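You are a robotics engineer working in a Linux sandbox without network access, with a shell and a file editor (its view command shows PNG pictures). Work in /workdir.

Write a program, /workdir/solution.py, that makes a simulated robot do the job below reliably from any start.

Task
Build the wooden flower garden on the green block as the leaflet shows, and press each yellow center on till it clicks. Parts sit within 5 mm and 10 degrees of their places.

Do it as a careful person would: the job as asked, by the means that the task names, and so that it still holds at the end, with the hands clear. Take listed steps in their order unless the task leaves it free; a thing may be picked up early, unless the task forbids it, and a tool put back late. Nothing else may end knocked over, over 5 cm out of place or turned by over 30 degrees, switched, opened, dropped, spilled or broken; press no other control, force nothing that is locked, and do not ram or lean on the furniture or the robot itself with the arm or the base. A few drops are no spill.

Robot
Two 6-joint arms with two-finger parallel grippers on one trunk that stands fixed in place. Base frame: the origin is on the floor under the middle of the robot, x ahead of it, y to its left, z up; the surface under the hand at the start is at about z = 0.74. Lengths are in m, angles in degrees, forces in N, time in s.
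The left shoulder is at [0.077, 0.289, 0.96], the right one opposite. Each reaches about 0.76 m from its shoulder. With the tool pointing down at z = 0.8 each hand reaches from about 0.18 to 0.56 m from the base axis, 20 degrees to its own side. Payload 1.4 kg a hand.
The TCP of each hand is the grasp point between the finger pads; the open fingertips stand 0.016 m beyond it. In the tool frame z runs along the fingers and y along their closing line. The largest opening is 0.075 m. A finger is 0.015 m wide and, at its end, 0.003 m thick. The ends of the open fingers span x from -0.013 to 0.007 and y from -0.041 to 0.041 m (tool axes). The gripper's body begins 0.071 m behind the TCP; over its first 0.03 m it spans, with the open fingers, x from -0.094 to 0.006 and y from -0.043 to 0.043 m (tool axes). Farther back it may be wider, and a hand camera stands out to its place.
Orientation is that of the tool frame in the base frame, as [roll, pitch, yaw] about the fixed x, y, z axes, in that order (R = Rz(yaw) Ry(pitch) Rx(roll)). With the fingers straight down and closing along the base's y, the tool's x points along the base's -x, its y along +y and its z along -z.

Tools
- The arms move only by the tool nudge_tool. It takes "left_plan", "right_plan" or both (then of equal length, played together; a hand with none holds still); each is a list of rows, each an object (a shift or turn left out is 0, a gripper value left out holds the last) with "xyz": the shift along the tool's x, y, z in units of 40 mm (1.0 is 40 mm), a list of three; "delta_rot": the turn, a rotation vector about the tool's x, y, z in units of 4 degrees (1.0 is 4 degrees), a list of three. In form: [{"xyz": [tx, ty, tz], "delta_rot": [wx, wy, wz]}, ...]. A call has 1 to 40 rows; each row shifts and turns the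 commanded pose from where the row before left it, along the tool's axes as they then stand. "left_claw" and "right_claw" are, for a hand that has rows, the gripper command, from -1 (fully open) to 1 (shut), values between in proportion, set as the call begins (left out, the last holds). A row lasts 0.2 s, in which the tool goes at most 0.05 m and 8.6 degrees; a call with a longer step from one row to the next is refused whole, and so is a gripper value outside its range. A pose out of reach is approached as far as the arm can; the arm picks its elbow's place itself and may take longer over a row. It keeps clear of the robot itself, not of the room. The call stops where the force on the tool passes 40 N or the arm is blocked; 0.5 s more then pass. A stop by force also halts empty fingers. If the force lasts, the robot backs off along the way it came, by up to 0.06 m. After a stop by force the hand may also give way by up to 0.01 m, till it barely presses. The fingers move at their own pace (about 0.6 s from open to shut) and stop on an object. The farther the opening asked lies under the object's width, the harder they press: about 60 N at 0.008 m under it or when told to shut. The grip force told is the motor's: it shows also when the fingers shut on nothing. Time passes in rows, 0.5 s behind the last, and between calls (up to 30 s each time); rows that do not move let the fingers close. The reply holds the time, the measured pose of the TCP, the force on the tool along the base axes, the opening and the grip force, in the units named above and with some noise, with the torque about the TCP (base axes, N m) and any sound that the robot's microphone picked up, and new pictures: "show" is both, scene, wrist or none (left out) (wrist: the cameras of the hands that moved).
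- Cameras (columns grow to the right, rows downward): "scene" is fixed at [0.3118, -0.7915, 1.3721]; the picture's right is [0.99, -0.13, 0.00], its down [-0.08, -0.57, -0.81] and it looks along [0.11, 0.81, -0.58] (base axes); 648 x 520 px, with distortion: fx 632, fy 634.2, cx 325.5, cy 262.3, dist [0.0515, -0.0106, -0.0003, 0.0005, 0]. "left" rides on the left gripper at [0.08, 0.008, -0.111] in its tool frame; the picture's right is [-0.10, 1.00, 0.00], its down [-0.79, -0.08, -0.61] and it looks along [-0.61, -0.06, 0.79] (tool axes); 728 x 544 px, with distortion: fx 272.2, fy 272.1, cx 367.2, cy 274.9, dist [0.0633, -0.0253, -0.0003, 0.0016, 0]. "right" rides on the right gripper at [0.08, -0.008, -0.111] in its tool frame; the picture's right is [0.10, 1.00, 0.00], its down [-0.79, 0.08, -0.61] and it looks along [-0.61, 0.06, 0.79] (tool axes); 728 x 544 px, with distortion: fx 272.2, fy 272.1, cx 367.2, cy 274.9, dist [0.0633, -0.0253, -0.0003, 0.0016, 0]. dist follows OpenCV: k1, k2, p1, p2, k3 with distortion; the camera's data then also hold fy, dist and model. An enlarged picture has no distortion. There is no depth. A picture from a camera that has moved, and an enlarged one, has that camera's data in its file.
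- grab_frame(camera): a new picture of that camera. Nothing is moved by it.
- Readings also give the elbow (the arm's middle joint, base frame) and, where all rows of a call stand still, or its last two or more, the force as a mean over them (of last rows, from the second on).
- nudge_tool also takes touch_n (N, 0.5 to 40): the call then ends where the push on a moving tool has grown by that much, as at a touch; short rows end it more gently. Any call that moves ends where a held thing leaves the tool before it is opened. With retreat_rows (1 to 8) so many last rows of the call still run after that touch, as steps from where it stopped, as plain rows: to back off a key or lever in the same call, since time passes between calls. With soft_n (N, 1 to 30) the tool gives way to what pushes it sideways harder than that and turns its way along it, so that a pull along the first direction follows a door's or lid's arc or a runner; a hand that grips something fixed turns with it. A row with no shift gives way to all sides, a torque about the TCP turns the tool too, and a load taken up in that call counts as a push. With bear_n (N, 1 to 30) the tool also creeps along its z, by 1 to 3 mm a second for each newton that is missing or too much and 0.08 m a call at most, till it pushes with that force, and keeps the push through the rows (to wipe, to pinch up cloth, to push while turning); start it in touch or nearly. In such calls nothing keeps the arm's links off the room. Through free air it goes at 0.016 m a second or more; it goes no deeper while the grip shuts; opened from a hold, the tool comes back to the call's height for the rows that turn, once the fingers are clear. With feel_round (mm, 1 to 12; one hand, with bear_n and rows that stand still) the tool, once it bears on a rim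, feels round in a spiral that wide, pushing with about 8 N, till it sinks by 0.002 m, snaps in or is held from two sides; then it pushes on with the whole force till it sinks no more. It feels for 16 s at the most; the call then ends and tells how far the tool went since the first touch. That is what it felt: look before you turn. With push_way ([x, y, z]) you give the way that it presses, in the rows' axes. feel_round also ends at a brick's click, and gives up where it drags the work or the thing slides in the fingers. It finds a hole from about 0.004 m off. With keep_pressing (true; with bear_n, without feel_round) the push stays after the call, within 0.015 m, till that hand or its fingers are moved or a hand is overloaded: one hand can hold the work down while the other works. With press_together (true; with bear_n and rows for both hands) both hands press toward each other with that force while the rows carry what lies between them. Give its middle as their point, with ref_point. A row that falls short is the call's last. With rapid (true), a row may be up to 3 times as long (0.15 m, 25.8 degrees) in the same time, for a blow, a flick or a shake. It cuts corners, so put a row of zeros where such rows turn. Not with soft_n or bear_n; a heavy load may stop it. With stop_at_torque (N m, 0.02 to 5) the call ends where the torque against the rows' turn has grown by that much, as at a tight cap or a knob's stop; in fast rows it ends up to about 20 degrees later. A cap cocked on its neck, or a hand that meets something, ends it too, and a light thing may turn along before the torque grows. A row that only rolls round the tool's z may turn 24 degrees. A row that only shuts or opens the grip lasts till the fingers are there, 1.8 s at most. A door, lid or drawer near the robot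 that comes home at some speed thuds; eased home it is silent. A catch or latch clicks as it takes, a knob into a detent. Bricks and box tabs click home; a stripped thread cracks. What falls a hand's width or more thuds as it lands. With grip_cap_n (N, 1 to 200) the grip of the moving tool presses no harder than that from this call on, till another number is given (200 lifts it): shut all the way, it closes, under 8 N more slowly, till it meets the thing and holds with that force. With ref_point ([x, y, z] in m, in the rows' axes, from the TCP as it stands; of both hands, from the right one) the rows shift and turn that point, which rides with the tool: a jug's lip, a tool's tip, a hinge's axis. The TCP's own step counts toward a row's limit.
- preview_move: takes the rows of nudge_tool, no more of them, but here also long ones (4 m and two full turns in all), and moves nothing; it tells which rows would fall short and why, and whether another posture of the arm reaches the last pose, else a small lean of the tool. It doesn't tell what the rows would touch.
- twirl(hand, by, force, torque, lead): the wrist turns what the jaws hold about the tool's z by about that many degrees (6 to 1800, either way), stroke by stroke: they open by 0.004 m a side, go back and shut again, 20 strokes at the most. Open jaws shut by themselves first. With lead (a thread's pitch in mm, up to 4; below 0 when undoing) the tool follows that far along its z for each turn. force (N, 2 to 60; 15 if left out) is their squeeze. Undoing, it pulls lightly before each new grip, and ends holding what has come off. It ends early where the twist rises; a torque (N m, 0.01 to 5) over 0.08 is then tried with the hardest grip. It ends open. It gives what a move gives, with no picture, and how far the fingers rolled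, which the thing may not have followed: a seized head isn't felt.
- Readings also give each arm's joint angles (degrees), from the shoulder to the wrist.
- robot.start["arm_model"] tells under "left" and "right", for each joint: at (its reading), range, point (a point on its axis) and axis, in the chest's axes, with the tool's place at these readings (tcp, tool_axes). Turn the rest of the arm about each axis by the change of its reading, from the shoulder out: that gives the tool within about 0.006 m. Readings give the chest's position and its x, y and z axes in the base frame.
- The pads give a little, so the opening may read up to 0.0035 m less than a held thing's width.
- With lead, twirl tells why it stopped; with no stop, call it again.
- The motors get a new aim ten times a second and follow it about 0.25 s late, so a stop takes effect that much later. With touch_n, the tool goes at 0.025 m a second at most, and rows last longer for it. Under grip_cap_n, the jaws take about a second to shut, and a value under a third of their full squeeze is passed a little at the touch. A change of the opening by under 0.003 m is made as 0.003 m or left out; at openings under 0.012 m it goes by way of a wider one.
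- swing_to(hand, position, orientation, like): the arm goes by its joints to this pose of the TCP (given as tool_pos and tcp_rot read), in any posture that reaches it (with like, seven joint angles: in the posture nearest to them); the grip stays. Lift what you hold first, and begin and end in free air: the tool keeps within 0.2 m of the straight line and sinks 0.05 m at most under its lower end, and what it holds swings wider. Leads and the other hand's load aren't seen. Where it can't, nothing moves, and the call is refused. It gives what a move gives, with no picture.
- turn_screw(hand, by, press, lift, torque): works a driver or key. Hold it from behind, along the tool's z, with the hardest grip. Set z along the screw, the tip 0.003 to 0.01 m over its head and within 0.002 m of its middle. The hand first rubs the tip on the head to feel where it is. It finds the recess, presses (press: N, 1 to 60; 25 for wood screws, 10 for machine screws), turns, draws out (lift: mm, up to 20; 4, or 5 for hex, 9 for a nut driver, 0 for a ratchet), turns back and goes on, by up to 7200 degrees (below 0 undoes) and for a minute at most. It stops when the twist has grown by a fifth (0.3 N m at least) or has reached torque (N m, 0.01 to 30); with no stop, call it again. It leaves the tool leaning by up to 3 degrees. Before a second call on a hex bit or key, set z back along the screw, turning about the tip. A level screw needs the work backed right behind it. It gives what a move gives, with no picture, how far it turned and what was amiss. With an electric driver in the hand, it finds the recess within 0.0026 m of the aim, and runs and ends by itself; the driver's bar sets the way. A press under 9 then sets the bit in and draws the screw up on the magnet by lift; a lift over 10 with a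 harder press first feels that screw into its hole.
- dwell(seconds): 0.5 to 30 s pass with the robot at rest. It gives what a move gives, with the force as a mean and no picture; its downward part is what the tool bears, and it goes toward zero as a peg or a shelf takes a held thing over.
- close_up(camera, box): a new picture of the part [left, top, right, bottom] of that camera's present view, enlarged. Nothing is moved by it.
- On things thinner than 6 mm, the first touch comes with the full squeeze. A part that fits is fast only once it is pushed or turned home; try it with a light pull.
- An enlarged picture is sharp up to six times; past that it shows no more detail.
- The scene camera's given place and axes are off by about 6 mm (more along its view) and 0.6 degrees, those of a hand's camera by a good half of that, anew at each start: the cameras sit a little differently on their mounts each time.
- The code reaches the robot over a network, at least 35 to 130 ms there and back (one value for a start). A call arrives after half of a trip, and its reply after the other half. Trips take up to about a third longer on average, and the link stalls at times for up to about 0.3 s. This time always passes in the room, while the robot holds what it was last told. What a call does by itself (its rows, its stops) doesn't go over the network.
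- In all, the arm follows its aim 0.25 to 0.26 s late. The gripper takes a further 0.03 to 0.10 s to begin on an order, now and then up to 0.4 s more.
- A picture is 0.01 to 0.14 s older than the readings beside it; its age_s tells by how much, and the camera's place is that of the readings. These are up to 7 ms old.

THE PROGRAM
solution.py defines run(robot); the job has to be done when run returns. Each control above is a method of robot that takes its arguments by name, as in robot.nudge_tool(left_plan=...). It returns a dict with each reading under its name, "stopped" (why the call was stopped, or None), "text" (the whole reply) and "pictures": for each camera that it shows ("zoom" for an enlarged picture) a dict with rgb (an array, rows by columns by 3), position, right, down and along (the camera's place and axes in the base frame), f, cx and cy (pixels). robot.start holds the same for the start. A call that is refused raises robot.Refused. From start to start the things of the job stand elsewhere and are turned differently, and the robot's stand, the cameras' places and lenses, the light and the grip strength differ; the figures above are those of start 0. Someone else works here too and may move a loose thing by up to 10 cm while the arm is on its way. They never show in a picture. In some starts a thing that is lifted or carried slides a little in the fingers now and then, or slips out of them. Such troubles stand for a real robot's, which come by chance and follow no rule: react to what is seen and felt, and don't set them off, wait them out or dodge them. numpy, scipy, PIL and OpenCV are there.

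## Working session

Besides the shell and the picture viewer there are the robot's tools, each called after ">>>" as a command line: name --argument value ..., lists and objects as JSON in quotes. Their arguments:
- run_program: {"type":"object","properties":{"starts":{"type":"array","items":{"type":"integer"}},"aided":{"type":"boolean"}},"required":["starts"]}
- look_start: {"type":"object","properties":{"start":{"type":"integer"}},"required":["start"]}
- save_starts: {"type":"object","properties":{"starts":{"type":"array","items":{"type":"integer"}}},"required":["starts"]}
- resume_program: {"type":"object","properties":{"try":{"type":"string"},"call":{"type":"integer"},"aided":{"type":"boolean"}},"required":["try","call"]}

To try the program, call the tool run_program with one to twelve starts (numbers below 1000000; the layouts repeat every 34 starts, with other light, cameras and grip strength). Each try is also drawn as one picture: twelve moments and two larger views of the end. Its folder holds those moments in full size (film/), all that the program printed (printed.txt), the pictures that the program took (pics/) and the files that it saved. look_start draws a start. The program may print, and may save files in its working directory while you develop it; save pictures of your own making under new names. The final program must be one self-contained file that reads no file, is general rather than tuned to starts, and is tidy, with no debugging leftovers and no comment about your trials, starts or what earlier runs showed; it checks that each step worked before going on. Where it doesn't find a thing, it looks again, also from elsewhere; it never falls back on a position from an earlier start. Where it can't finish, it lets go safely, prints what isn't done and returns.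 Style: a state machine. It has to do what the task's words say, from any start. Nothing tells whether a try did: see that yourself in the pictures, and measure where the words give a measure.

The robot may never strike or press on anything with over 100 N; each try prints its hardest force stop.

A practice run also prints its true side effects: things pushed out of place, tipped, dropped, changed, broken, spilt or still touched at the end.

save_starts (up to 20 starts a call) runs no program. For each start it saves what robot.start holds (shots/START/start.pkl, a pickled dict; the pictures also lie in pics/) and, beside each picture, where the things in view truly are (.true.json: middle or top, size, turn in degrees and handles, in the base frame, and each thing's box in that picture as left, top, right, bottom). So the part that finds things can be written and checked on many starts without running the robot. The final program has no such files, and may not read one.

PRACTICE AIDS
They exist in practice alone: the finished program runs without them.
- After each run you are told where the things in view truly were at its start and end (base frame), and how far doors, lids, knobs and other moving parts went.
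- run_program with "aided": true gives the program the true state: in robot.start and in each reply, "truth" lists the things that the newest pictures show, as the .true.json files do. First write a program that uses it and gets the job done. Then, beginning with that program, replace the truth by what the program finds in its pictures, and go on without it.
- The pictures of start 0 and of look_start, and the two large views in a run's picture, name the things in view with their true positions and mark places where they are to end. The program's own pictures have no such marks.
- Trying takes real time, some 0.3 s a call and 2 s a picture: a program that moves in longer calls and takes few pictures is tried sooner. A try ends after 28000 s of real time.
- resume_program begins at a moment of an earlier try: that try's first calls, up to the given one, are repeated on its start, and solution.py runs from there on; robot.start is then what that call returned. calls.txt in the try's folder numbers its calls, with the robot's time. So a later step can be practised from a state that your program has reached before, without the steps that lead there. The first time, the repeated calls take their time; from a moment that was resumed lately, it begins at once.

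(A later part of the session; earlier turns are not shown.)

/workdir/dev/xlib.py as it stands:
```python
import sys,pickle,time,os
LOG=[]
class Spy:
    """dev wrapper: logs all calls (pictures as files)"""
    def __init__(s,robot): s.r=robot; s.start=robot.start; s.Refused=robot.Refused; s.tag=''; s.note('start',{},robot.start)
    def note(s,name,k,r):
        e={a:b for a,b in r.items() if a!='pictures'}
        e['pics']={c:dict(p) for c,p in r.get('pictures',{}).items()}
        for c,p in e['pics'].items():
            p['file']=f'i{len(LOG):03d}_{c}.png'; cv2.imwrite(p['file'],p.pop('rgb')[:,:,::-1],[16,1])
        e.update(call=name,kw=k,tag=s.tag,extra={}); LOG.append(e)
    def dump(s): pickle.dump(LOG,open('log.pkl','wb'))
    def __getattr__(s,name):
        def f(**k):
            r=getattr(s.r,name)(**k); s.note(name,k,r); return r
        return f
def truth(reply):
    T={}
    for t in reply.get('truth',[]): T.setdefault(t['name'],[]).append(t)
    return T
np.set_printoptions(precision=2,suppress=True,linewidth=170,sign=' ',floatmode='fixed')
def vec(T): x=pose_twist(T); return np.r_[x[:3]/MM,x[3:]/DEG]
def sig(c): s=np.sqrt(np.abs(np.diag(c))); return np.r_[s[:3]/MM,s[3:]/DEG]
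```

```bash
cd /workdir; cat src/h_plan.py src/f_things.py
```

```text
# --------------------------------------------------------------------------
# Planning: grips, ways through the air, and spots to set a part down between
# --------------------------------------------------------------------------

PAD, HOVER, ARM_RADIUS = 10 * MM, 45 * MM, 55 * MM
LEANS = np.array([-34, -26, -17, -8, 0, 8, 15, 22, 29, 35, 41, 48, 54]) * DEG
STEEP_LEANS = np.array([-127, -108, -90, -72, -56, -48, -41, 63, 72, 90, 108, 142]) * DEG
PRESS_FORCE = 30
RELAY_COST = 4.0

Way = collections.namedtuple('Way', 'cost hand grip T')
Haul = collections.namedtuple('Haul', 'cost part hand grip spot')


class Grip:
    """The tool's pose T in a part's frame, for a part that lies at a pose of its own."""

    def __init__(self, hold, lean, shape, lying):
        pads, heading, width, cost = hold
        turn, tilt = tool_turn(heading * DEG, lean), np.copysign(tilt_of(lying), lean)
        tilt *= abs(tilt) > 45 * DEG
        height = (np.array(pads) - shape.points / MM) @ lying[2, :3]
        dip = 6 * np.cos(lean - tilt) + 5.5 * abs(np.sin(lean - tilt))  # of the fingertips' corner, in mm
        rise = dip - min(6, height.max() - 2) if tilt else dip - 6
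        self.T = pose((pads - rise * tool_turn(heading * DEG, tilt)[:, 2]) * MM - turn[:, 2] * PAD, turn)
        self.width, self.lean = width * MM, lean
        self.wide, self.slack = (min((width + more) * MM, FULL_OPENING) for more in (18 if cost < NEVER else 9, 9))


def equal_poses(thing, T):
    count = thing.kind.symmetry
    return [T @ pose(turn=rot_z(2 * np.pi * k / count)) for k in range(count)]


def nearest_equal(thing, T, wish):
    return min(equal_poses(thing, T), key=lambda same: norm(same - wish))


class Space:
    """The room a hand has among some things, given as clouds of points.

    The leaflet leans back somewhere behind the parts and is not measured, so
    reaching past the far edge of the ground that they cover counts as a risk.
    """

    def __init__(self, clouds, ground):
        self.points = np.vstack([TRUNK, *clouds])
        self.tall = self.points[self.points[:, 2] > TABLE + 0.06]
        self.lanes = np.arange(-0.8, 0.8, 0.02)
        aside = np.maximum(np.abs(self.lanes[:, None] - ground[:, 1]) - 0.06, 0)
        self.edge = (ground[:, 0] - 0.3 * aside).max(1)

    def gap(self, shape, T, floor=0.0):
        return shape.gap(apply(inv(T), self.points[self.points[:, 2] > floor + 3 * MM] if floor else self.points))

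    def arm_gap(self, hand, q):
        """How far the forearm and the wrist stay from the things."""
        joints, gaps = arm_chain(q, hand.side)[0], []
        for start, link in zip(joints[1:3], np.diff(joints[1:], axis=0)):
            shares = np.clip((self.tall - start) @ link / (link @ link), 0, 1)
            gaps.append(norm(self.tall - start - np.outer(shares, link), axis=1).min() - ARM_RADIUS)
        return min(gaps)

    def overreach(self, shape, T):
        x, y, z = apply(T, shape.corners).T
        return max((x - np.interp(y, self.lanes, self.edge) - 0.35 * (z - TABLE)).max(), 0)

    def cost(self, hand, T, opening, rise, force=0, floor=TABLE):
        """How awkward it is to come straight down to T from that far above, and to press there."""
        shape, error = finger_shape(round(opening / MM), True), hand.told @ inv(hand.world())
        heights = apply(T, shape.corners)[:, 2] - floor
        if heights.min() < 0.5 * MM:
            return NEVER
        if leeway(inverse(error @ T, hand.side)) < 0:
            return NEVER
        postures = [hand.posture(shifted(T, up * UP), 1) for up in (0, rise)]
        room = min(map(leeway, postures))
        if room < 3 * DEG:
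            return NEVER
        strain = 0
        if force:  # the command has to lead the hand; if by too much, the arm counts as blocked
            postures += [postures[0] + push_torques(postures[0], hand.side, 2 * PAD * UP, -force * UP) / STIFFNESS]
            room = min(room, leeway(postures[-1]) + 6 * DEG)
            lead = pose_twist(inv(forward(postures[0], hand.side)) @ forward(postures[-1], hand.side))
            strain = (max(norm(lead[3:]) - 22 * DEG, 0) / (4 * DEG)) ** 2
        gap = min(body_gap(shape, forward(q, hand.side)) for q in postures)
        if gap < 2 * MM or room < 3 * DEG:
            return NEVER
        gap = min(gap, heights[shape.corners[:, 2] < 0].min(), self.arm_gap(hand, postures[0]),
                  *(self.gap(shape, shifted(T, up * UP), floor) for up in np.linspace(0, 1.5 * rise, 4)))
        if gap < 2 * MM:
            return NEVER
        twisted = (postures[0][4] - np.pi / 2) ** 2 + 0.2 * postures[0][5] ** 2
        wary = sum(3 * np.exp(-norm((mishap - T) * [5, 5, 5, 25]) ** 2 / 4) for mishap in hand.mishaps)
        blind = 6 * (self.gap(SIGHTLINE, shifted(T, (rise - 0.02) * UP)) < 0)
        return (6 * np.exp(-room / (9 * DEG)) + 8 * np.exp(-gap / (5 * MM)) + twisted + wary + blind + strain
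                + (self.overreach(shape, T) / (20 * MM)) ** 2)

    def best(self, hand, part, T, grip, step=None):
        """The handiest way among a part's poses that look the same as T: on the table, or at a step's goal."""
        floor = TABLE if part.packed or part.placed else apply(T, part.shape.points)[:, 2].min()
        how = (grip.slack, step.depth + 0.02, step.force) if step else (grip.wide, HOVER, 0, floor)

        def cost(same):
            if not part.placed:
                return self.cost(hand, same @ grip.T, *how)
            turned = (same @ at_mm(yaw=part.spin * share) @ grip.T for share in (0.5, 1))
            return self.cost(hand, same @ grip.T, *how) + sum(self.cost(hand, at, grip.slack, HOVER) for at in turned)

        return min((Way(cost(same), hand, grip, same) for same in equal_poses(part, T)), key=COST)

    def route(self, hand, goal, opening, berth):
        """Postures that lead to the goal posture, giving all things a berth if the two ends allow it; or None."""
        error, fingers, load = inv(hand.told) @ hand.world(), finger_shape(round(opening / MM), True), hand.load
        bodies = [(fingers, error)] + ([(load.shape, error @ load.local)] if load else [])

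        def room(q):
            T = forward(q, hand.side)
            gap = min(min(self.gap(shape, T @ at), apply(T @ at, shape.corners)[:, 2].min() - TABLE)
                      for shape, at in bodies)
            gap = min(gap, self.arm_gap(hand, q) + 0.008, body_gap(fingers, T) + 0.008)
            return gap, self.overreach(fingers, T @ error)

        def leg(a, b, ends):
            start, end = forward(a, hand.side), forward(b, hand.side)
            length = norm(start[:3, 3] - end[:3, 3]) + 0.12 * np.abs(a - b).max()
            risk = 0.0
            for q in np.linspace(a, b, int(length / 0.012) + 3)[1:]:
                gap, over = room(q)
                place = forward(q, hand.side)[:3, 3]
                least = min(berth, *(near - 0.002 + 0.1 * norm(place - at) for at, near, _ in ends))
                if gap < least:
                    return NEVER
                risk = max(risk, 8 * (0.03 - gap) * (least == berth), 8 * (over - max(far for *_, far in ends)))
            return length + risk

        def stations(q):
            T = forward(q, hand.side)
            inward = unit((shoulder(hand.side) - T[:3, 3]) * [1, 1, 0])
            shifts = [up * UP + back * inward for up in (0.04, 0.09, 0.14, 0.19, 0.25, 0.31) for back in (0, 0.06, 0.14)
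                      if back < up] + [[0.04, 0, up] for up in (0.04, 0.09, 0.14, 0.19) if T[0, 3] < 0.3]
            turns = [T[:3, :3], tool_turn(np.arctan2(-T[0, 1], T[1, 1]), 10 * DEG)]
            turns += [Rotation.from_rotvec(np.cross(UP, inward) * out * DEG).as_matrix() @ turns[0] for out in (12, 25)]
            raised = []
            for shift in shifts:
                options = (inverse(pose(T[:3, 3] + shift, turn), hand.side) for turn in turns)
                raised += [station for station in options if leeway(station) > 2 * DEG][:1]
            return [q] + raised

        ends = [(forward(q, hand.side)[:3, 3], *room(q)) for q in (hand.q, goal)]
        outs, ins = ([(leg(station, q, ends) if station is not q else 0, station) for station in stations(q)]
                     for q in (hand.q, goal))
        best, path = NEVER, None
        for (out, a), (back, b) in sorted(itertools.product(outs, ins), key=lambda pair: pair[0][0] + pair[1][0]):
            if out + back + 0.12 * np.abs(a - b).max() < best:
                cost = out + back + leg(a, b, ends)
                if cost < best:
                    best, path = cost, [a] * (a is not hand.q) + [b] * (b is not goal) + [goal]
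        return path


class Step:
    """One part of the leaflet: its kind, what it goes onto, where (mm), and how deep (mm).

    Once a part is on, the verdict on how it sits is 'good', 'askew', or None until it has been seen.
    """

    def __init__(self, name, base, place, depth):
        self.name, self.base, self.seat, self.depth = name, base, at_mm(*place), depth * MM
        self.gates = [(self.depth, 2 if base.name == 'lawn' else 1)]  # heights where it may stick, and tries at each
        self.gates += [(42 * MM, 6)] * (name == 'leaf')  # the shoulder below the stem's thin tip
        self.force = PRESS_FORCE * (name == 'center')
        self.gentle = base.name != 'lawn' and name != 'leaf'  # a miss shakes what is on the stem
        self.part, self.verdict, self.twist = None, None, 0.0
        self.hauls = self.fixes = self.searches = self.looks = self.doubts = 0

    def goal(self):
        return self.base.world() @ self.seat

    def play(self):
        """The covariance of where the part may lie once it is on."""
        if self.base.name == 'lawn':
            return spread([0.3, 0.3, 0.1], [1.5, 0.2, 0.2] if self.name == 'fence' else [2, 2, 0])
        return spread([0.3, 0.3, 0.2], [1, 1, 0 if self.name == 'center' else 12])


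def leaflet(things):
    named = {thing.name: thing for thing in things}
    lawn, stems = named['lawn'], [(named[size + ' stem'], STEM_HEIGHTS[size]) for size in ('short', 'middling', 'long')]
    return [Step('fence', lawn, (*FENCE_SLOT, -HOLE_DEPTH), HOLE_DEPTH),
            Step('toadstool', lawn, (*TOADSTOOL_HOLE, -HOLE_DEPTH), HOLE_DEPTH),
            *(Step(size + ' stem', lawn, (*STEM_HOLES[size], -HOLE_DEPTH), HOLE_DEPTH)
              for size in ('long', 'middling', 'short')),
            *(Step('leaf', stem, (0, 0, height - 60), 60) for stem, height in stems),
            *(Step(colour + ' blossom', stem, (0, 0, height - 18), 18)
              for colour, (stem, height) in zip(('pink', 'red', 'purple'), stems)),
            *(Step('center', stem, (0, 0, height - 9), 9) for stem, height in stems)]


def room_for(part, things, done=(), onto=None):
    """The space among all things but the part, as it is now or as it will be when some steps are done.

    What is on the stem that the part is on or goes onto is no hindrance.
    Until the holder is found, its stems may be anywhere.
    """
    found = [thing for thing in things if thing.found and not isinstance(thing.parent, Hand)]
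    ground = np.vstack([[0.42, 0, TABLE], *(apply(thing.world(), thing.shape.corners) for thing in found)])
    onto = part.parent if part and part.placed else onto
    below = [thing for thing in found if onto not in (None, things[0]) and thing.parent is onto]
    clouds = [thing.cloud() for thing in things
              if thing not in (part, *below) and not isinstance(thing.parent, Hand) and not (done and thing.packed)]
    goals = {things[0].name: things[0].world()}
    for step in done:
        goals[step.name] = goals[step.base.name] @ step.seat
        if step.base is not onto:
            clouds.append(apply(goals[step.name], KINDS[step.name].shape.cloud))
    if not things[1].found and any(thing.packed for thing in things):
        clouds.append(SEARCH_GRID[::8, ::8].reshape(-1, 3) + (TABLE + 0.18) * UP)
    return Space(clouds, ground)


def ways(space, hands, part, T, step=None):
    """For every hand and grip, the best way to come down on a part at T, or to put it on at a step's goal."""
    leans = LEANS if part.upright else np.r_[LEANS, STEEP_LEANS]
    holds = [hold for hold in part.kind.holds if hold.cost < NEVER or not part.upright]
    for hand, hold, lean in itertools.product(hands, holds, leans):
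        way = space.best(hand, part, T, Grip(hold, lean, part.shape, part.world()), step)
        poor_view = ((lean - 8 * DEG) / (20 * DEG)) ** 2 + 6 * (not -20 * DEG < lean < 45 * DEG)
        poor_view += 10 * ('stem' in part.name and lean < -30 * DEG)  # its foot would be out of sight
        yield way._replace(cost=way.cost + (poor_view + hold.cost) * bool(step))


def spots(part, things, rest):
    """Poses for a part to rest at on the table, clear of the things but amid them, the most central and roomy first."""
    found = [thing for thing in things if thing.found]
    hull = ConvexHull(np.vstack([apply(thing.world(), thing.shape.corners)[:, :2] for thing in found]))
    others = cKDTree(np.vstack([thing.cloud()[:, :2] for thing in things if thing is not part]))
    grid = SEARCH_GRID[::10, :440:10].reshape(-1, 3)[:, :2]
    inside = -(grid @ hull.equations[:, :2].T + hull.equations[:, 2]).max(1)
    room = others.query(grid)[0] - min(part.shape.radius, 0.035)
    cost = norm(grid - [0.36, -0.04], axis=1) - 3 * np.minimum(room, 0.045) - 3 * np.minimum(inside, 0.02)
    places = [grid[k] for k in np.argsort(cost) if room[k] > 0.015 and inside[k] > 0][:14]
    for place, yaw in itertools.product(places, np.arange(0, 360 / rest.symmetry, 22.5) * DEG):
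        T = pose([*place, 0], rot_z(yaw)) @ rest.T
        if others.query(apply(T, part.shape.cloud)[:, :2])[0].min() > 0.015:
            yield T


def suits(T, part, way):
    """Whether a grip keeps the hand off the table when the part lies at T."""
    corners = apply(way.grip.T, finger_shape(round(way.grip.wide / MM), True).corners)
    return way.cost < NEVER and any(apply(same, corners)[:, 2].min() > TABLE for same in equal_poses(part, T))


def settled(T):
    """Where a part comes to rest that is set down at T: from a moderate tilt it rocks upright."""
    return pose([*T[:2, 3], TABLE], rot_z(yaw_of(T))) if 15 * DEG < tilt_of(T) < 30 * DEG else T


def relay(part, picks, places, now, later, things, limit):
    """The cheapest haul under a limit to a spot, by one of the picks now and then by one of the places' grips.

    A fallen part may need further relays; then any free spot will do, and the more upright it lies there the better.
    """
    best, picks, places = Haul(limit, part, None, None, None), sorted(picks, key=COST), sorted(places, key=COST)
    for rest in part.kind.rests[:1] if part.upright else part.rests:
        firsts = [way for way in picks if suits(rest.T, part, way)][:3]
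        seconds = [way for way in places if suits(settled(rest.T), part, way)][:3]
        further = 10 + tilt_of(rest.T) / (4 * DEG) if tilt_of(rest.T) < tilt_of(part.world()) - 15 * DEG else 60
        further = further if part.fallen else NEVER
        least = min([further, *map(COST, seconds)])
        for T in spots(part, things, rest):
            if not firsts or best.cost < firsts[0].cost + least + RELAY_COST + 0.5:
                break
            first = min((way._replace(cost=way.cost + now.best(way.hand, part, T, way.grip).cost) for way in firsts),
                        key=COST)
            if first.cost + least + RELAY_COST < best.cost:
                second = min([further] + [way.cost + later.best(way.hand, part, settled(T), way.grip).cost
                                          for way in seconds])
                best = min(best, Haul(first.cost + second + RELAY_COST, part, first.hand, first.grip, T), key=COST)
    return best if best.hand else None


def plan(step, part, hands, things):
    """The cheapest haul: straight to the part's place, or to a spot where it can be gripped anew."""
    space = room_for(part, things)
    picks = list(ways(space, hands, part, part.handy()))
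    places = list(ways(room_for(part, things, onto=step.base), hands, part, step.goal(), step))
    best = min((Haul(pick.cost + place.cost, part, pick.hand, pick.grip, None) for pick, place in zip(picks, places)),
               key=COST)
    return relay(part, picks, places, space, space, things, best.cost) or best


def plan_straightening(part, hands, things):
    """The cheapest grip by which to turn a part that is on."""
    way = min(ways(room_for(part, things), hands, part, part.world()), key=COST)
    return Haul(way.cost, part, way.hand, way.grip, None)


def plan_ahead(steps, part, hands, things):
    """A haul that gets a part out from behind the flowers before they stand, if that pays."""
    last = max(number for number, step in enumerate(steps) if step.name == part.name)
    now, later = room_for(part, things), room_for(part, things, steps[:last])
    picks, hemmed = (list(ways(space, hands, part, part.world())) for space in (now, later))
    stem = next(step for step in steps if step.name == steps[last].base.name)
    there = room_for(part, things, steps[:last], steps[last].base)
    places = list(ways(there, hands, part, stem.goal() @ steps[last].seat, steps[last]))
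    early, late, onward = (np.array([way.cost for way in some]) for some in (picks, hemmed, places))
    if late.min() < early.min() + 2.5 and (late + onward).min() < (early + onward).min() + RELAY_COST:
        return None
    return relay(part, picks, places, now, later, things, NEVER)


def clear_share(eye, points, colour, others):
    """The share of some points of a colour that an eye can make out among other solids."""
    hidden = np.zeros(len(points), bool)
    for shape, T in others:
        hidden |= shape.hides(apply(inv(T), eye), apply(inv(T), points), 2 * MM, colour)
    return 1 - hidden.mean()


def in_view(hand, T, thing):
    """The share of a thing that the camera can make out from a pose of the tool."""
    marks = apply(thing.world(), thing.shape.core(thing.kind.colour))
    return clear_share(apply(T, hand.camera.local[:3, 3]), marks, thing.kind.colour, solids(hand.things, thing))


def sight_poses(hand, step, T):
    """Tool poses above and beside T, best first, that show both the held part's foot and the mouth that it is at."""
    part, space = hand.load, room_for(hand.load, hand.things)
    others = solids(hand.things, part, step.base)
    around = box((-4, 4), (-4, 4), (-3, 3)) * MM
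    mouth = apply(step.goal(), around + step.depth * UP)
    axes = np.array([np.cross(T[:3, 1], UP), T[:3, 1], UP])
    poses = []
    for offset in np.array(list(itertools.product((0, 14, 28), (0, -16, 16), (14, 28)))) * MM:
        tool = shifted(T, offset @ axes)
        eye, held = apply(tool, hand.camera.local[:3, 3]), tool @ part.local
        clear = 2 * clear_share(eye, mouth, step.base.kind.colour, others + [(part.shape, held), (hand.shape, tool)])
        clear += clear_share(eye, apply(held, around), part.kind.colour, solids(hand.things, part))
        cost = min(space.cost(hand, tool, hand.opening, 0), NEVER) / 2 - 8 * clear + norm(offset) / (15 * MM)
        if cost < NEVER / 4 and space.gap(part.shape, held) > 6 * MM:
            poses.append((cost, tool))
    return [tool for _, tool in sorted(poses, key=COST)]


def vantages(hands, thing, things):
    """Hands and tool poses, best first, from which the camera looks at a thing from near by."""
    space, middle = room_for(None, things), apply(thing.world(), thing.shape.middle)
    poses = []
    for hand, heading, up, (back, lean) in itertools.product(hands, np.arange(-80, 81, 40) * DEG, (0.06, 0.1, 0.15),
                                                             ((0.3, 12), (-0.3, -12), (0.9, 12), (0.8, 28))):
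        T = pose(middle + up * UP + rot_z(heading) @ [-back * up, 0, 0], tool_turn(heading, lean * DEG))
        cost = space.cost(hand, T, FULL_OPENING, 0.02)
        if cost < NEVER and space.gap(hand.shape, T) > 0.015:
            far = up * np.hypot(1, back) / 0.05 + 2 * (lean < 0)
            poses.append((cost / 2 - 6 * in_view(hand, T, thing) + far + hand.parked, hand, T))
    return [(hand, T) for _, hand, T in sorted(poses, key=COST)]

# --------------------------------------------------------------------------
# The things of the job
# --------------------------------------------------------------------------

HOLE_DEPTH = 18
CELL = 2 * MM
NEVER = 1000.0  # the cost of what cannot be done


class Rest:
    """A way in which a shape can lie, tilted by so many degrees, and its coloured footprint from above."""

    def __init__(self, shape, colour, tilt, symmetry):
        turn, self.symmetry = rot_y(tilt * DEG), 1 if 0 < tilt < 180 else symmetry
        self.T = pose([0, 0, TABLE - (shape.points @ turn[2]).min()], turn)
        lumps = [apply(self.T, shape.points[lump]) for lump, own in zip(shape.lumps, shape.colours) if own == colour]
        corners = np.vstack(lumps)
        middle = (corners.min(0) + corners.max(0)) / 2
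        self.T[:2, 3] -= middle[:2]
        self.height = (middle[2] + corners[:, 2].max()) / 2
        self.lumps = [(lump - middle)[:, :2] for lump in lumps]
        self.reach = max(norm(lump, axis=1).max() for lump in self.lumps)
        steps = int(np.ceil(2 * np.pi / self.symmetry * self.reach / (7 * MM)))
        self.yaws = np.arange(steps) * 2 * np.pi / self.symmetry / steps
        rivals = 1 if self.symmetry > 1 else 2 if self.reach > 0.04 else 10  # a footprint leaves these turns open
        self.rival_turns = np.arange(rivals) * 2 * np.pi / rivals

    @functools.lru_cache(maxsize=None)
    def stamp(self, yaw):
        """A filter that answers 1 where the colour fills the footprint and not the band around it."""
        half = int(self.reach / CELL) + 7
        inside = np.zeros((2 * half + 1, 2 * half + 1), np.uint8)
        for lump in self.lumps:
            cells = lump @ rot_z(yaw)[:2, :2].T / CELL + half
            cv2.fillConvexPoly(inside, cv2.convexHull(np.int32(cells[:, ::-1] * 8)), 1, shift=3)
        away = cv2.distanceTransform(1 - inside, cv2.DIST_L2, 3)
        band = (away > 2) & (away < 6)
        return np.float32(inside / inside.sum() - band / band.sum())


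class Kind:
    """What things of a kind share.  Symmetry is the number of equal turns about the upright axis.

    It lies on the table at one of the tilts, and after a fall also at one of the tumbles (degrees).
    The swivel is how many degrees it may turn about its axis between the pads, and the dots are
    the share of its outline that painted dots spoil in an enlarged picture.
    """

    def __init__(self, shape, colour, symmetry, holds=(), tilts=(0,), tumbles=(), swivel=0, dots=0):
        self.shape, self.colour, self.symmetry, self.holds, self.swivel = shape, colour, symmetry, holds, swivel
        self.support, self.dots = 0.5 if colour == 'wood' else 0.68, dots
        self.rests, self.tumbles = ([Rest(shape, colour, tilt, symmetry) for tilt in some] for some in (tilts, tumbles))


# The place of the finger pads (mm), the hand's heading (degrees), the width (mm), and the cost of putting it on so.
# A hold that never serves for that is a way to get a fallen part out of a tight place.
Hold = collections.namedtuple('Hold', 'pads heading width cost', defaults=[0])

ROUND = 24
KINDS = {
    'lawn': Kind(LAWN, 'lawn', 1),
    'holder': Kind(HOLDER, 'wood', 1),
    'fence': Kind(fence_shape(), 'white', 2, [Hold((x, 0, 47), 0, 6, (x - 9) ** 2 / 900) for x in range(-54, 19, 18)],
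                  tilts=()),
    'toadstool': Kind(TOADSTOOL, 'red', ROUND, [Hold((0, 0, 36), 0, 32)], dots=0.12,
                      tumbles=(72.5, 95, 123, 152, 180)),
    'leaf': Kind(leaf_shape(), 'green', 2, [Hold((0, 0, 8), 90, 60), Hold((17, 0, 8), 0, 20),
                                            Hold((-17, 0, 8), 0, 20, 2)], swivel=6),
    'center': Kind(CENTER, 'yellow', ROUND, [Hold((0, 0, 9), 0, 19)], tumbles=(22, 90, 180)),
    **{name + ' stem': Kind(stem_shape(height), 'green', ROUND, tilts=(), tumbles=[94 if name == 'short' else 88],
                            holds=[Hold((0, 0, height - 36), 0, 8),
                                   *(Hold((0, 0, z), 0, 8, NEVER) for z in (12, height - 76, height - 24))])
       for name, height in STEM_HEIGHTS.items()},
    **{colour + ' blossom': Kind(blossom_shape(colour), colour, 6, [Hold((0, 0, 8), 90, 55)], swivel=3)
       for colour in ('pink', 'purple', 'red')},
}


class Thing(Frame):
    """A block or part.  Its parent is the hand or thing that carries it; on the table it has none."""

    def __init__(self, belief, name):
        super().__init__(belief)
        self.name, self.kind, self.shape = name, KINDS[name], KINDS[name].shape
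        self.eyes, self.placed, self.packed, self.fallen = [], False, name in HOLDER_PLACES, False
        self.spin = 0.0  # the turn that it is to be given on its stem
        self.last_seen = None  # while it is missing, it is sought near this pose, which is kept clear

    @property
    def found(self):
        return bool(self.eyes) and (not isinstance(self.parent, Thing) or self.parent.found)

    @property
    def certain(self):
        """Seen from two places well apart, which rules out a likeness printed on the leaflet."""
        return self.found and (self.parent is not None or norm(np.ptp(self.eyes, axis=0)) > 0.04)

    @property
    def upright(self):
        return tilt_of(self.world()) < 25 * DEG

    @property
    def rests(self):
        return self.kind.rests + (self.kind.tumbles if self.fallen else [])

    def forget(self):
        """It is not as it was believed to be.  It may have fallen over, or have been moved with its holder."""
        if self.certain:
            self.last_seen, self.fallen = self.world(), self.fallen or bool(self.kind.tumbles and not self.packed)
        self.eyes = []
        if self.packed and self.parent:
            self.parent.eyes = []

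    def lose(self):
        """It has fallen, and may lie anywhere and anyhow."""
        self.eyes, self.last_seen, self.placed, self.packed, self.fallen = [], None, False, False, True

    def lay(self, T, shift=60, turn=25):
        """Believe it to lie on the table at T, give or take so many mm and degrees."""
        self.put(None, T, np.zeros((6, 6)))
        self.stir(shift, turn)

    def stir(self, shift=2, turn=3):
        """Allow for a loose thing having been nudged."""
        if self.parent is None:
            lever = carry(pose(self.local[:3, 3] - apply(self.local, self.shape.middle), self.local[:3, :3]))
            rise, rock = (min(shift, 4), min(turn, 8)) if self.fallen else (0.3, 0.15 if self.upright else 1.5)
            self.doubt(lever @ spread([shift, shift, rise], [rock, rock, turn]) @ lever.T)
        elif self.packed:
            self.doubt(spread(0.6, np.array([0.5, 0.1, 0.15] if self.name == 'fence' else 0.85) * min(turn, 5)))

    def handy(self):
        """The pose to grip it at.  The fence has play in the holder and is tipped away from the stems."""
        if self.name != 'fence' or not self.packed:
            return self.world()
        return self.world() @ at_mm(z=9) @ pose(turn=rot_x(4 * DEG)) @ at_mm(z=-9)

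    def cloud(self):
        T = self.world() if self.found else self.last_seen
        return np.zeros((0, 3)) if T is None else apply(T, self.shape.cloud)


def solids(things, *but):
    """The shapes and poses of all that may be in a camera's way."""
    return [(TRUNK_PLATE, np.eye(4))] + [(thing.shape, thing.world()) for thing in things
                                         if thing.found and thing not in but]
```

```bash
cd /workdir; ls runs/041_start233/pics | grep png | tr '\n' ' '; cat dev/trace.py; cat dev/mk.sh
```

```text
000_left.png 000_right.png 000_scene.png 002_right.png 004_right.png 006_right.png 007_right.png 009_right.png 012_left.png 013_left.png 015_left.png 018_right.png 019_zoom.png 023_right.png 029_right.png 031_zoom.png 034_right.png 035_zoom.png 041_right.png 043_zoom.png 044_right.png 046_zoom.png 049_right.png 053_right.png 054_zoom.png 058_right.png 059_zoom.png 083_right.png 084_zoom.png 085_right.png 087_zoom.png 090_right.png 096_right.png 097_zoom.png 101_right.png 102_zoom.png 104_right.png 105_zoom.png 109_right.png 110_zoom.png 116_right.png 117_zoom.png 123_right.png 124_zoom.png 140_right.png 141_zoom.png 144_right.png 145_zoom.png 153_right.png 154_zoom.png 155_right.png 157_zoom.png 161_right.png 167_right.png 168_zoom.png 169_right.png 170_zoom.png 171_right.png 173_zoom.png 174_right.png 175_zoom.png 176_right.png 177_zoom.png 178_right.png 179_zoom.png 180_right.png 182_zoom.png 183_right.png 184_zoom.png 185_right.png 186_zoom.png 187_right.png 188_zoom.png 189_right.png 191_zoom.png 197_right.png 198_right.png 200_right.png 201_right.png 202_right.png 204_left.png 206_left.png 207_left.png 208_left.png 209_left.png 210_left.png 213_right.png 214_right.png 215_right.png 216_right.png 218_right.png 219_right.png 220_zoom.png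 221_right.png 222_right.png 224_right.png 225_right.png 226_right.png 228_left.png 229_left.png 232_right.png 233_zoom.png 234_right.png 236_zoom.png 237_right.png 238_right.png 239_right.png 240_zoom.png # dev wrapper: traces states, fits and moves; checkpoints for resume
import copy
TN={'fence':'picket fence','lawn':'lawn block','holder':'stem block','toadstool':'wooden toadstool','leaf':'leaf pair','center':'flower center'}
OUT=open('trace.txt','w'); G=[None]
def say(*a): print(*a,file=OUT,flush=True)
def fm(x,n=1): return '['+' '.join(('%.'+str(n)+'f')%v for v in x)+']'
Spy.__getstate__=lambda s:{'x':0}
Spy.__setstate__=lambda s,d:None
def _ga(s,name):
    if name.startswith('__') or name=='r': raise AttributeError(name)
    def f(**k):
        r=getattr(s.r,name)(**k); s.note(name,k,r); return r
    return f
Spy.__getattr__=_ga
_fit=View.fit
def fit(self,thing,restarts=0,start=None,least=None):
    made=[]; F=globals()['Fit']
    class Rec(F):
        def __init__(s,*a,**k): F.__init__(s,*a,**k); made.append(s)
    globals()['Fit']=Rec
    try: r=_fit(self,thing,restarts,start,least)
    finally: globals()['Fit']=F
    b=r or max(made,key=lambda f:f.count); g=G[0]
    if g and (thing is g.part or thing.placed or thing.name=='lawn'):
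        n=max(i for i,e in enumerate(LOG) if e['pics'] and abs(next(iter(e['pics'].values()))['f']-self.picture.f)<.01)
        LOG[n]['extra'].setdefault('fits',[]).append(dict(name=thing.name,ok=r is not None,T=b.T,guess=b.guess,prior=inv(b.trust),start=start,restarts=restarts,screens=[(next((t.name for t in self.things if t.shape is sh),round(self.hand.opening/MM)),T) for sh,T in self.screens(thing) if sh is not HOLES and sh is not TRUNK_PLATE]))
        say('    #%d %s %s f%d sup %.2f n%d d%s s%s'%(n,'fit' if r else 'FAIL',thing.name,self.picture.f,b.support,b.count,fm(vec(inv(b.guess)@b.T)),fm(sig(b.cov),2)))
    return r
View.fit=fit
_send=Arm.send
def send(self,aims,still=0,**o):
    r=_send(self,aims,still,**o); g=G[0]; t=self.reply['text']
    ex=' '.join(l for l in t.split('\n') if not l.startswith(('left','right','chest','time','stops so')) and 'ictur' not in l)[:200]
    if g and g.now in('line_up','enter','straighten','plumb','release','press','grip','set_down') or not r:
        say('    @%d t%.0f'%(len(LOG)-1,self.reply['time']),'off',fm((g.offset()+g.aside)/MM) if self.load and g.step else fm(self.world()[:3,3]/MM),'F',fm(self.force),'op %.1f sq %.0f'%(self.opening/MM,self.squeeze),'' if r else 'STOP',ex if (not r or 'heard' in t) else '')
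    return r
Arm.send=send
def wrap_state(name):
    f=getattr(Gardener,name)
    def g(self):
        self.now=name; G[0]=self
        if name in CHECKPOINTS: pickle.dump(self,open('ck%03d.pkl'%(len(LOG)-1),'wb'))
        say('%s @%d t%.0f'%(name.upper(),len(LOG)-1,self.hand.reply['time']),*(('%s %s lean %.0f x%.0f cost %.1f%s'%(self.part.name,self.haul.hand.name,self.haul.grip.lean/DEG,self.haul.grip.T[0,3]/MM,self.haul.cost,' RELAY'*(self.haul.spot is not None)),) if name=='approach' else (self.trouble,) if name=='recover' else ()))
        if name=='choose': say('    ',''.join('.?#P'[int(t.found)+int(t.certain)+int(t.placed)] for t in self.things))
        if name=='choose' and sum(s.part is not None for s in self.steps)>=LIMIT: return self.finish
        if name=='enter': say('    =off',fm((self.offset()+self.aside)/MM),'tilt %.1f'%(tilt_of(self.step.goal())/DEG))
        try: r=f(self)
        except Setback: raise
        except Exception:
            import traceback; say('CRASH',traceback.format_exc()); raise
        if name=='check': say('    =chk',' '.join('%s:%s'%(s.name[:3]+s.name[-1],'?' if not s.verdict else ('!'*(s.verdict!='good')+'%.0f/%.0f'%(wrap(yaw_of(s.part.local),2*np.pi/s.part.kind.symmetry)/DEG if s.part.kind.symmetry<ROUND else tilt_of(s.part.local)/DEG,(s.part.local[2,3]-s.seat[2,3])/MM))) for s in self.flower(self.step)))
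        if name=='check' and len(self.flower(self.step))==4: f_=self.flower(self.step); say('    =lean',fm((inv(self.lawn.world()@f_[0].seat)@f_[-1].part.world())[:2,3]/MM))
        if name=='plumb': say('    =plumb',fm(self.offset()/MM))
        return r
    g.__name__=name; setattr(Gardener,name,g)
CHECKPOINTS=('choose',); LIMIT=99; RESUME=None; PATCH=lambda g:None
for _n in [n for n in('survey','choose','search','approach','grip','carry','sight','line_up','enter','back_out','straighten','plumb','press','release','check','set_down','recover','finish','inspect','put_away','let_go') if hasattr(Gardener,n)]: wrap_state(_n)
def run(robot):
    import types; m=types.ModuleType(__name__); m.__dict__.update(globals()); sys.modules[__name__]=m
    R=Spy(robot)
    try:
        if RESUME:
            g=pickle.load(open(RESUME,'rb'))
            for h in g.hands.values(): h.robot=R
            for t in g.things: t.__dict__.setdefault('spin',0.0)
            for st in g.steps: st.__dict__.setdefault('fixes',0); st.__dict__.setdefault('twist',0.); st.gentle=st.base.name!='lawn' and st.name!='leaf'
            g.__dict__.setdefault('tries',collections.Counter())
            [t.__dict__.update(kind=KINDS[t.name],shape=KINDS[t.name].shape,last_seen=x if (x:=t.__dict__.get('last_seen')) is not None and x.shape==(4,4) else None) for t in g.things]; PATCH(g); g.run(g.choose)
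        else: g=Gardener(R); g.run(g.survey)
    finally: R.dump()
#!/bin/sh
cd /workdir; cat src/*.py dev/xlib.py "$@" > solution.py
```

```bash
cd /workdir; rm -f dev/t1.png; cat > dev/mont.py <<'EOF'
import sys, glob
from PIL import Image, ImageDraw
run=sys.argv[1]; W=int(sys.argv[2]); names=sys.argv[3:]
fs=[glob.glob(f'runs/{run}/pics/{int(n):03d}_*.png')[0] for n in names]
w=1500//W; h=w*3//4
im=Image.new('RGB',(w*W,h*((len(fs)+W-1)//W)))
for k,f in enumerate(fs):
    t=Image.open(f).convert('RGB').resize((w,h)); ImageDraw.Draw(t).text((4,4),f.split('/')[-1],fill=(255,255,0)); im.paste(t,(k%W*w,k//W*h))
im.save('dev/t1.png')
EOF
python3 dev/mont.py 041_start233 3 155 161 167 168 169 170 176 177 189 191 197 198
```

```text
(no output)
```

View /workdir/dev/t1.png

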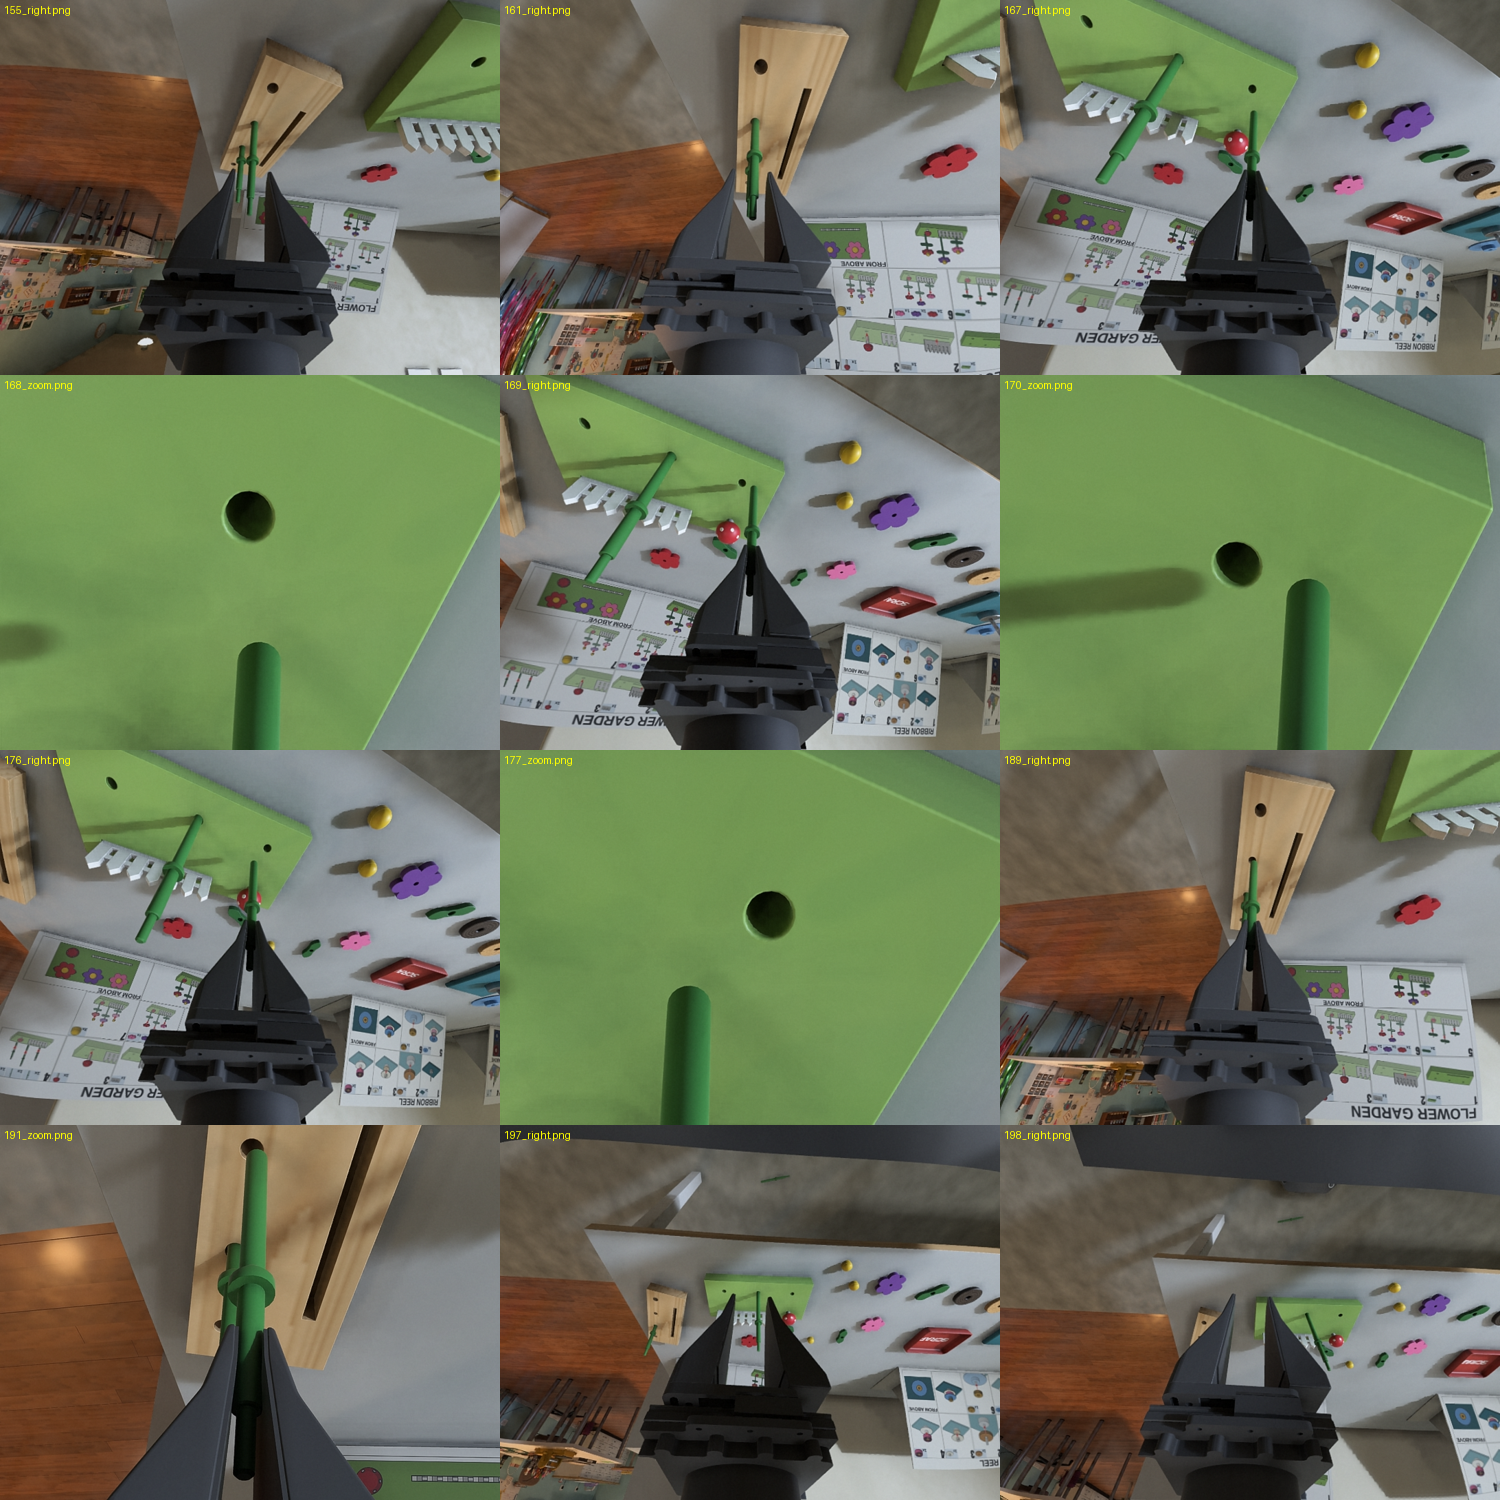

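```bash
cd /workdir; cat dev/opt.py; sh dev/mk.sh dev/trace.py dev/opt.py; rm -f dev/t1.png; grep -c . runs/041_start230/calls.txt; ls runs/041_start230/pics | grep png | tr '\n' ' ' | cut -c1-4000; cat runs/041_start230/printed.txt
```

```text
LIMIT=99
391
000_left.png 000_right.png 000_scene.png 002_right.png 004_right.png 006_right.png 008_right.png 010_right.png 013_left.png 014_left.png 016_left.png 019_right.png 020_zoom.png 026_right.png 033_right.png 035_zoom.png 041_right.png 042_zoom.png 060_right.png 061_zoom.png 062_right.png 064_zoom.png 074_right.png 078_right.png 080_zoom.png 083_right.png 084_zoom.png 103_right.png 104_zoom.png 109_right.png 110_zoom.png 118_right.png 120_zoom.png 121_right.png 122_zoom.png 126_right.png 131_right.png 133_zoom.png 136_right.png 137_zoom.png 142_right.png 144_zoom.png 145_right.png 146_zoom.png 149_right.png 155_right.png 156_zoom.png 162_right.png 163_zoom.png 181_right.png 183_zoom.png 184_right.png 185_zoom.png 188_right.png 194_right.png 195_zoom.png 201_right.png 202_zoom.png 209_right.png 210_zoom.png 211_right.png 214_left.png 215_zoom.png 223_left.png 226_left.png 227_zoom.png 233_left.png 234_zoom.png 252_left.png 253_zoom.png 255_right.png 257_zoom.png 267_right.png 270_right.png 272_zoom.png 277_right.png 278_zoom.png 292_right.png 293_zoom.png 294_right.png 295_right.png 296_zoom.png 301_right.png 304_right.png 305_zoom.png 310_right.png 311_zoom.png 347_right.png 348_zoom.png 349_right.png 350_zoom.png 352_right.png 353_zoom.png 354_right.png 355_right.png 356_right.png 357_right.png 358_right.png 361_left.png 362_left.png 363_left.png 364_left.png 365_left.png 366_left.png 368_right.png 370_right.png 371_right.png 372_right.png 373_right.png 374_right.png 375_right.png 376_right.png 377_right.png 379_left.png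 381_left.png 382_left.png 383_left.png 384_left.png 385_left.png 387_right.png 388_right.png 389_right.png 391_right.png 392_right.png 393_right.png 394_right.png 395_right.png 396_right.png 398_left.png 399_left.png 400_left.png 402_left.png 403_left.png 404_left.png 406_right.png 407_right.png 408_right.png 409_right.png 410_right.png 411_right.png 413_right.png 414_right.png 416_left.png 418_right.png 419_zoom.png 420_right.png 421_right.png 422_right.png 423_right.png 425_right.png 427_left.png 428_left.png 430_right.png 431_zoom.png 433_right.png 434_right.png 435_right.png 436_right.png 437_right.png 438_right.png 441_left.png 442_left.png 
Not put on: leaf, pink blossom, red blossom, purple blossom, center, center, center
The last setback: the leaf cannot be made out
```

>>> run_program --starts '[233,230]' --aided true

```text
start 233: the program ran to its end; ended at 1271 s after 760 calls; force stops 0; side effects: none; picture: runs/042_start233/film.png
truly, at the start (base frame, m): lawn block middle [0.43, -0.125, 0.753], turned 91.0 degrees; short stem middle [0.536, -0.39, 0.797], turned 163.0 degrees; leaf pair middle [0.394, 0.26, 0.744], turned -49.0 degrees; pink blossom middle [0.51, 0.19, 0.744], turned 171.0 degrees; long stem middle [0.583, -0.405, 0.83], turned 163.0 degrees; leaf pair middle [0.567, 0.131, 0.744], turned 4.0 degrees; purple blossom middle [0.377, 0.159, 0.744], turned -170.0 degrees; middling stem middle [0.488, -0.375, 0.812], turned 163.0 degrees; leaf pair middle [0.538, -0.037, 0.744], turned -124.0 degrees; red blossom middle [0.614, -0.136, 0.744], turned 1.0 degrees; picket fence middle [0.525, -0.34, 0.776], turned 163.0 degrees; wooden toadstool middle [0.538, -0.228, 0.766], turned 73.0 degrees; flower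 center middle [0.338, 0.048, 0.748], turned 5.0 degrees; flower center middle [0.59, 0.047, 0.748], turned -72.0 degrees; flower center middle [0.385, 0.084, 0.748], turned -68.0 degrees; worn pad middle [0.4, 0.345, 0.744], turned 180.0 degrees
truly, at the end (base frame, m): lawn block middle [0.43, -0.125, 0.753], turned 91.0 degrees; short stem middle [0.403, -0.2, 0.799], turned -175.0 degrees; leaf pair middle [0.401, -0.05, 0.825], turned 92.0 degrees; pink blossom middle [0.402, -0.2, 0.837], turned 151.0 degrees; long stem middle [0.401, -0.125, 0.832], turned -160.0 degrees; leaf pair middle [0.401, -0.125, 0.86], turned -88.0 degrees; purple blossom middle [0.401, -0.125, 0.902], turned 152.0 degrees; middling stem middle [0.401, -0.05, 0.814], turned -123.0 degrees; leaf pair middle [0.403, -0.2, 0.795], turned -87.0 degrees; red blossom middle [0.401, -0.05, 0.867], turned 147.0 degrees; picket fence middle [0.465, -0.159, 0.778], turned -89.0 degrees; wooden toadstool middle [0.459, -0.048, 0.774], turned 111.0 degrees; flower center middle [0.403, -0.2, 0.851], turned -23.0 degrees; flower center middle [0.401, -0.125, 0.916], turned -119.0 degrees; flower center middle [0.401, -0.05, 0.881], turned -74.0 degrees; worn pad middle [0.4, 0.345, 0.744], turned 180.0 degrees

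start 230: the program ran to its end; ended at 1104 s after 655 calls; force stops 0; side effects: none; picture: runs/042_start230/film.png
truly, at the start (base frame, m): lawn block middle [0.404, -0.153, 0.753], turned -67.0 degrees; short stem middle [0.469, -0.425, 0.797], turned -167.0 degrees; leaf pair middle [0.469, 0.066, 0.744], turned -138.0 degrees; pink blossom middle [0.503, 0.207, 0.744], turned 164.0 degrees; long stem middle [0.517, -0.413, 0.83], turned -167.0 degrees; leaf pair middle [0.363, 0.133, 0.744], turned 42.0 degrees; purple blossom middle [0.589, 0.012, 0.744], turned 6.0 degrees; middling stem middle [0.42, -0.436, 0.812], turned -167.0 degrees; leaf pair middle [0.605, -0.227, 0.744], turned 65.0 degrees; red blossom middle [0.58, 0.112, 0.744], turned 116.0 degrees; picket fence middle [0.434, -0.387, 0.776], turned -167.0 degrees; wooden toadstool middle [0.671, -0.386, 0.766], turned 66.0 degrees; flower center middle [0.28, 0.132, 0.748], turned 32.0 degrees; flower center middle [0.387, 0.021, 0.748], turned 49.0 degrees; flower center middle [0.63, -0.148, 0.748], turned -20.0 degrees; worn pad middle [0.35, 0.295, 0.744], turned 180.0 degrees
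truly, at the end (base frame, m): lawn block middle [0.404, -0.153, 0.753], turned -67.0 degrees; short stem middle [0.401, -0.073, 0.799], turned -111.0 degrees; leaf pair middle [0.429, -0.142, 0.86], turned -66.0 degrees; pink blossom middle [0.401, -0.073, 0.837], turned 113.0 degrees; long stem middle [0.43, -0.142, 0.832], turned -125.0 degrees; leaf pair middle [0.459, -0.211, 0.825], turned -67.0 degrees; purple blossom middle [0.43, -0.142, 0.902], turned -6.0 degrees; middling stem middle [0.46, -0.211, 0.814], turned -127.0 degrees; leaf pair middle [0.401, -0.073, 0.795], turned 113.0 degrees; red blossom middle [0.46, -0.212, 0.867], turned 53.0 degrees; picket fence middle [0.359, -0.135, 0.778], turned -67.0 degrees; wooden toadstool middle [0.405, -0.235, 0.774], turned 145.0 degrees; flower center middle [0.46, -0.211, 0.881], turned -18.0 degrees; flower center middle [0.401, -0.073, 0.851], turned 52.0 degrees; flower center middle [0.43, -0.142, 0.916], turned -54.0 degrees; new pad middle [0.37, 0.39, 0.744], turned 180.0 degrees
```

```bash
cd /workdir; rm -f dev/t1.png; python3 dev/mont.py 041_start230 3 295 296 301 304 305 310 311 347 348 349 350 352; sed -n 255,320p runs/041_start230/calls.txt | tr '\n' ';'
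```

```text
255 460.4 s nudge_tool;256 461.0 s close_up;257 463.6 s nudge_tool;258 465.8 s nudge_tool;259 467.2 s nudge_tool;260 467.3 s grab_frame;261 469.1 s nudge_tool;262 470.9 s nudge_tool;263 477.3 s nudge_tool;264 477.8 s close_up;265 480.3 s nudge_tool;266 481.7 s nudge_tool;267 482.9 s nudge_tool;268 484.3 s nudge_tool;269 484.4 s grab_frame;270 484.7 s close_up;271 486.6 s nudge_tool;272 488.2 s nudge_tool;273 489.4 s nudge_tool;274 491.0 s nudge_tool;275 492.2 s nudge_tool;276 493.6 s nudge_tool;277 495.3 s nudge_tool;278 496.5 s nudge_tool;279 497.9 s nudge_tool;280 499.2 s nudge_tool;281 501.0 s nudge_tool;282 502.2 s nudge_tool;283 503.8 s nudge_tool;284 505.0 s nudge_tool;285 506.4 s nudge_tool;286 507.7 s nudge_tool;287 509.1 s nudge_tool;288 510.3 s nudge_tool;289 511.9 s nudge_tool;290 513.1 s nudge_tool;291 514.7 s nudge_tool;292 515.9 s nudge_tool;293 517.4 s nudge_tool;294 518.6 s nudge_tool;295 520.2 s nudge_tool;296 521.4 s nudge_tool;297 523.0 s nudge_tool;298 524.6 s nudge_tool;299 526.0 s nudge_tool;300 527.5 s nudge_tool;301 529.3 s nudge_tool;302 530.9 s nudge_tool;303 532.5 s nudge_tool;304 534.3 s nudge_tool;305 534.8 s close_up;306 545.5 s nudge_tool;307 546.1 s close_up;308 553.3 s nudge_tool;309 554.0 s close_up;310 561.7 s nudge_tool;311 564.6 s nudge_tool;312 567.5 s nudge_tool;313 571.0 s nudge_tool;314 574.1 s nudge_tool;315 578.1 s nudge_tool;316 583.1 s nudge_tool;317 585.8 s nudge_tool;318 589.7 s nudge_tool;319 594.4 s nudge_tool;320 599.0 s nudge_tool;
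```

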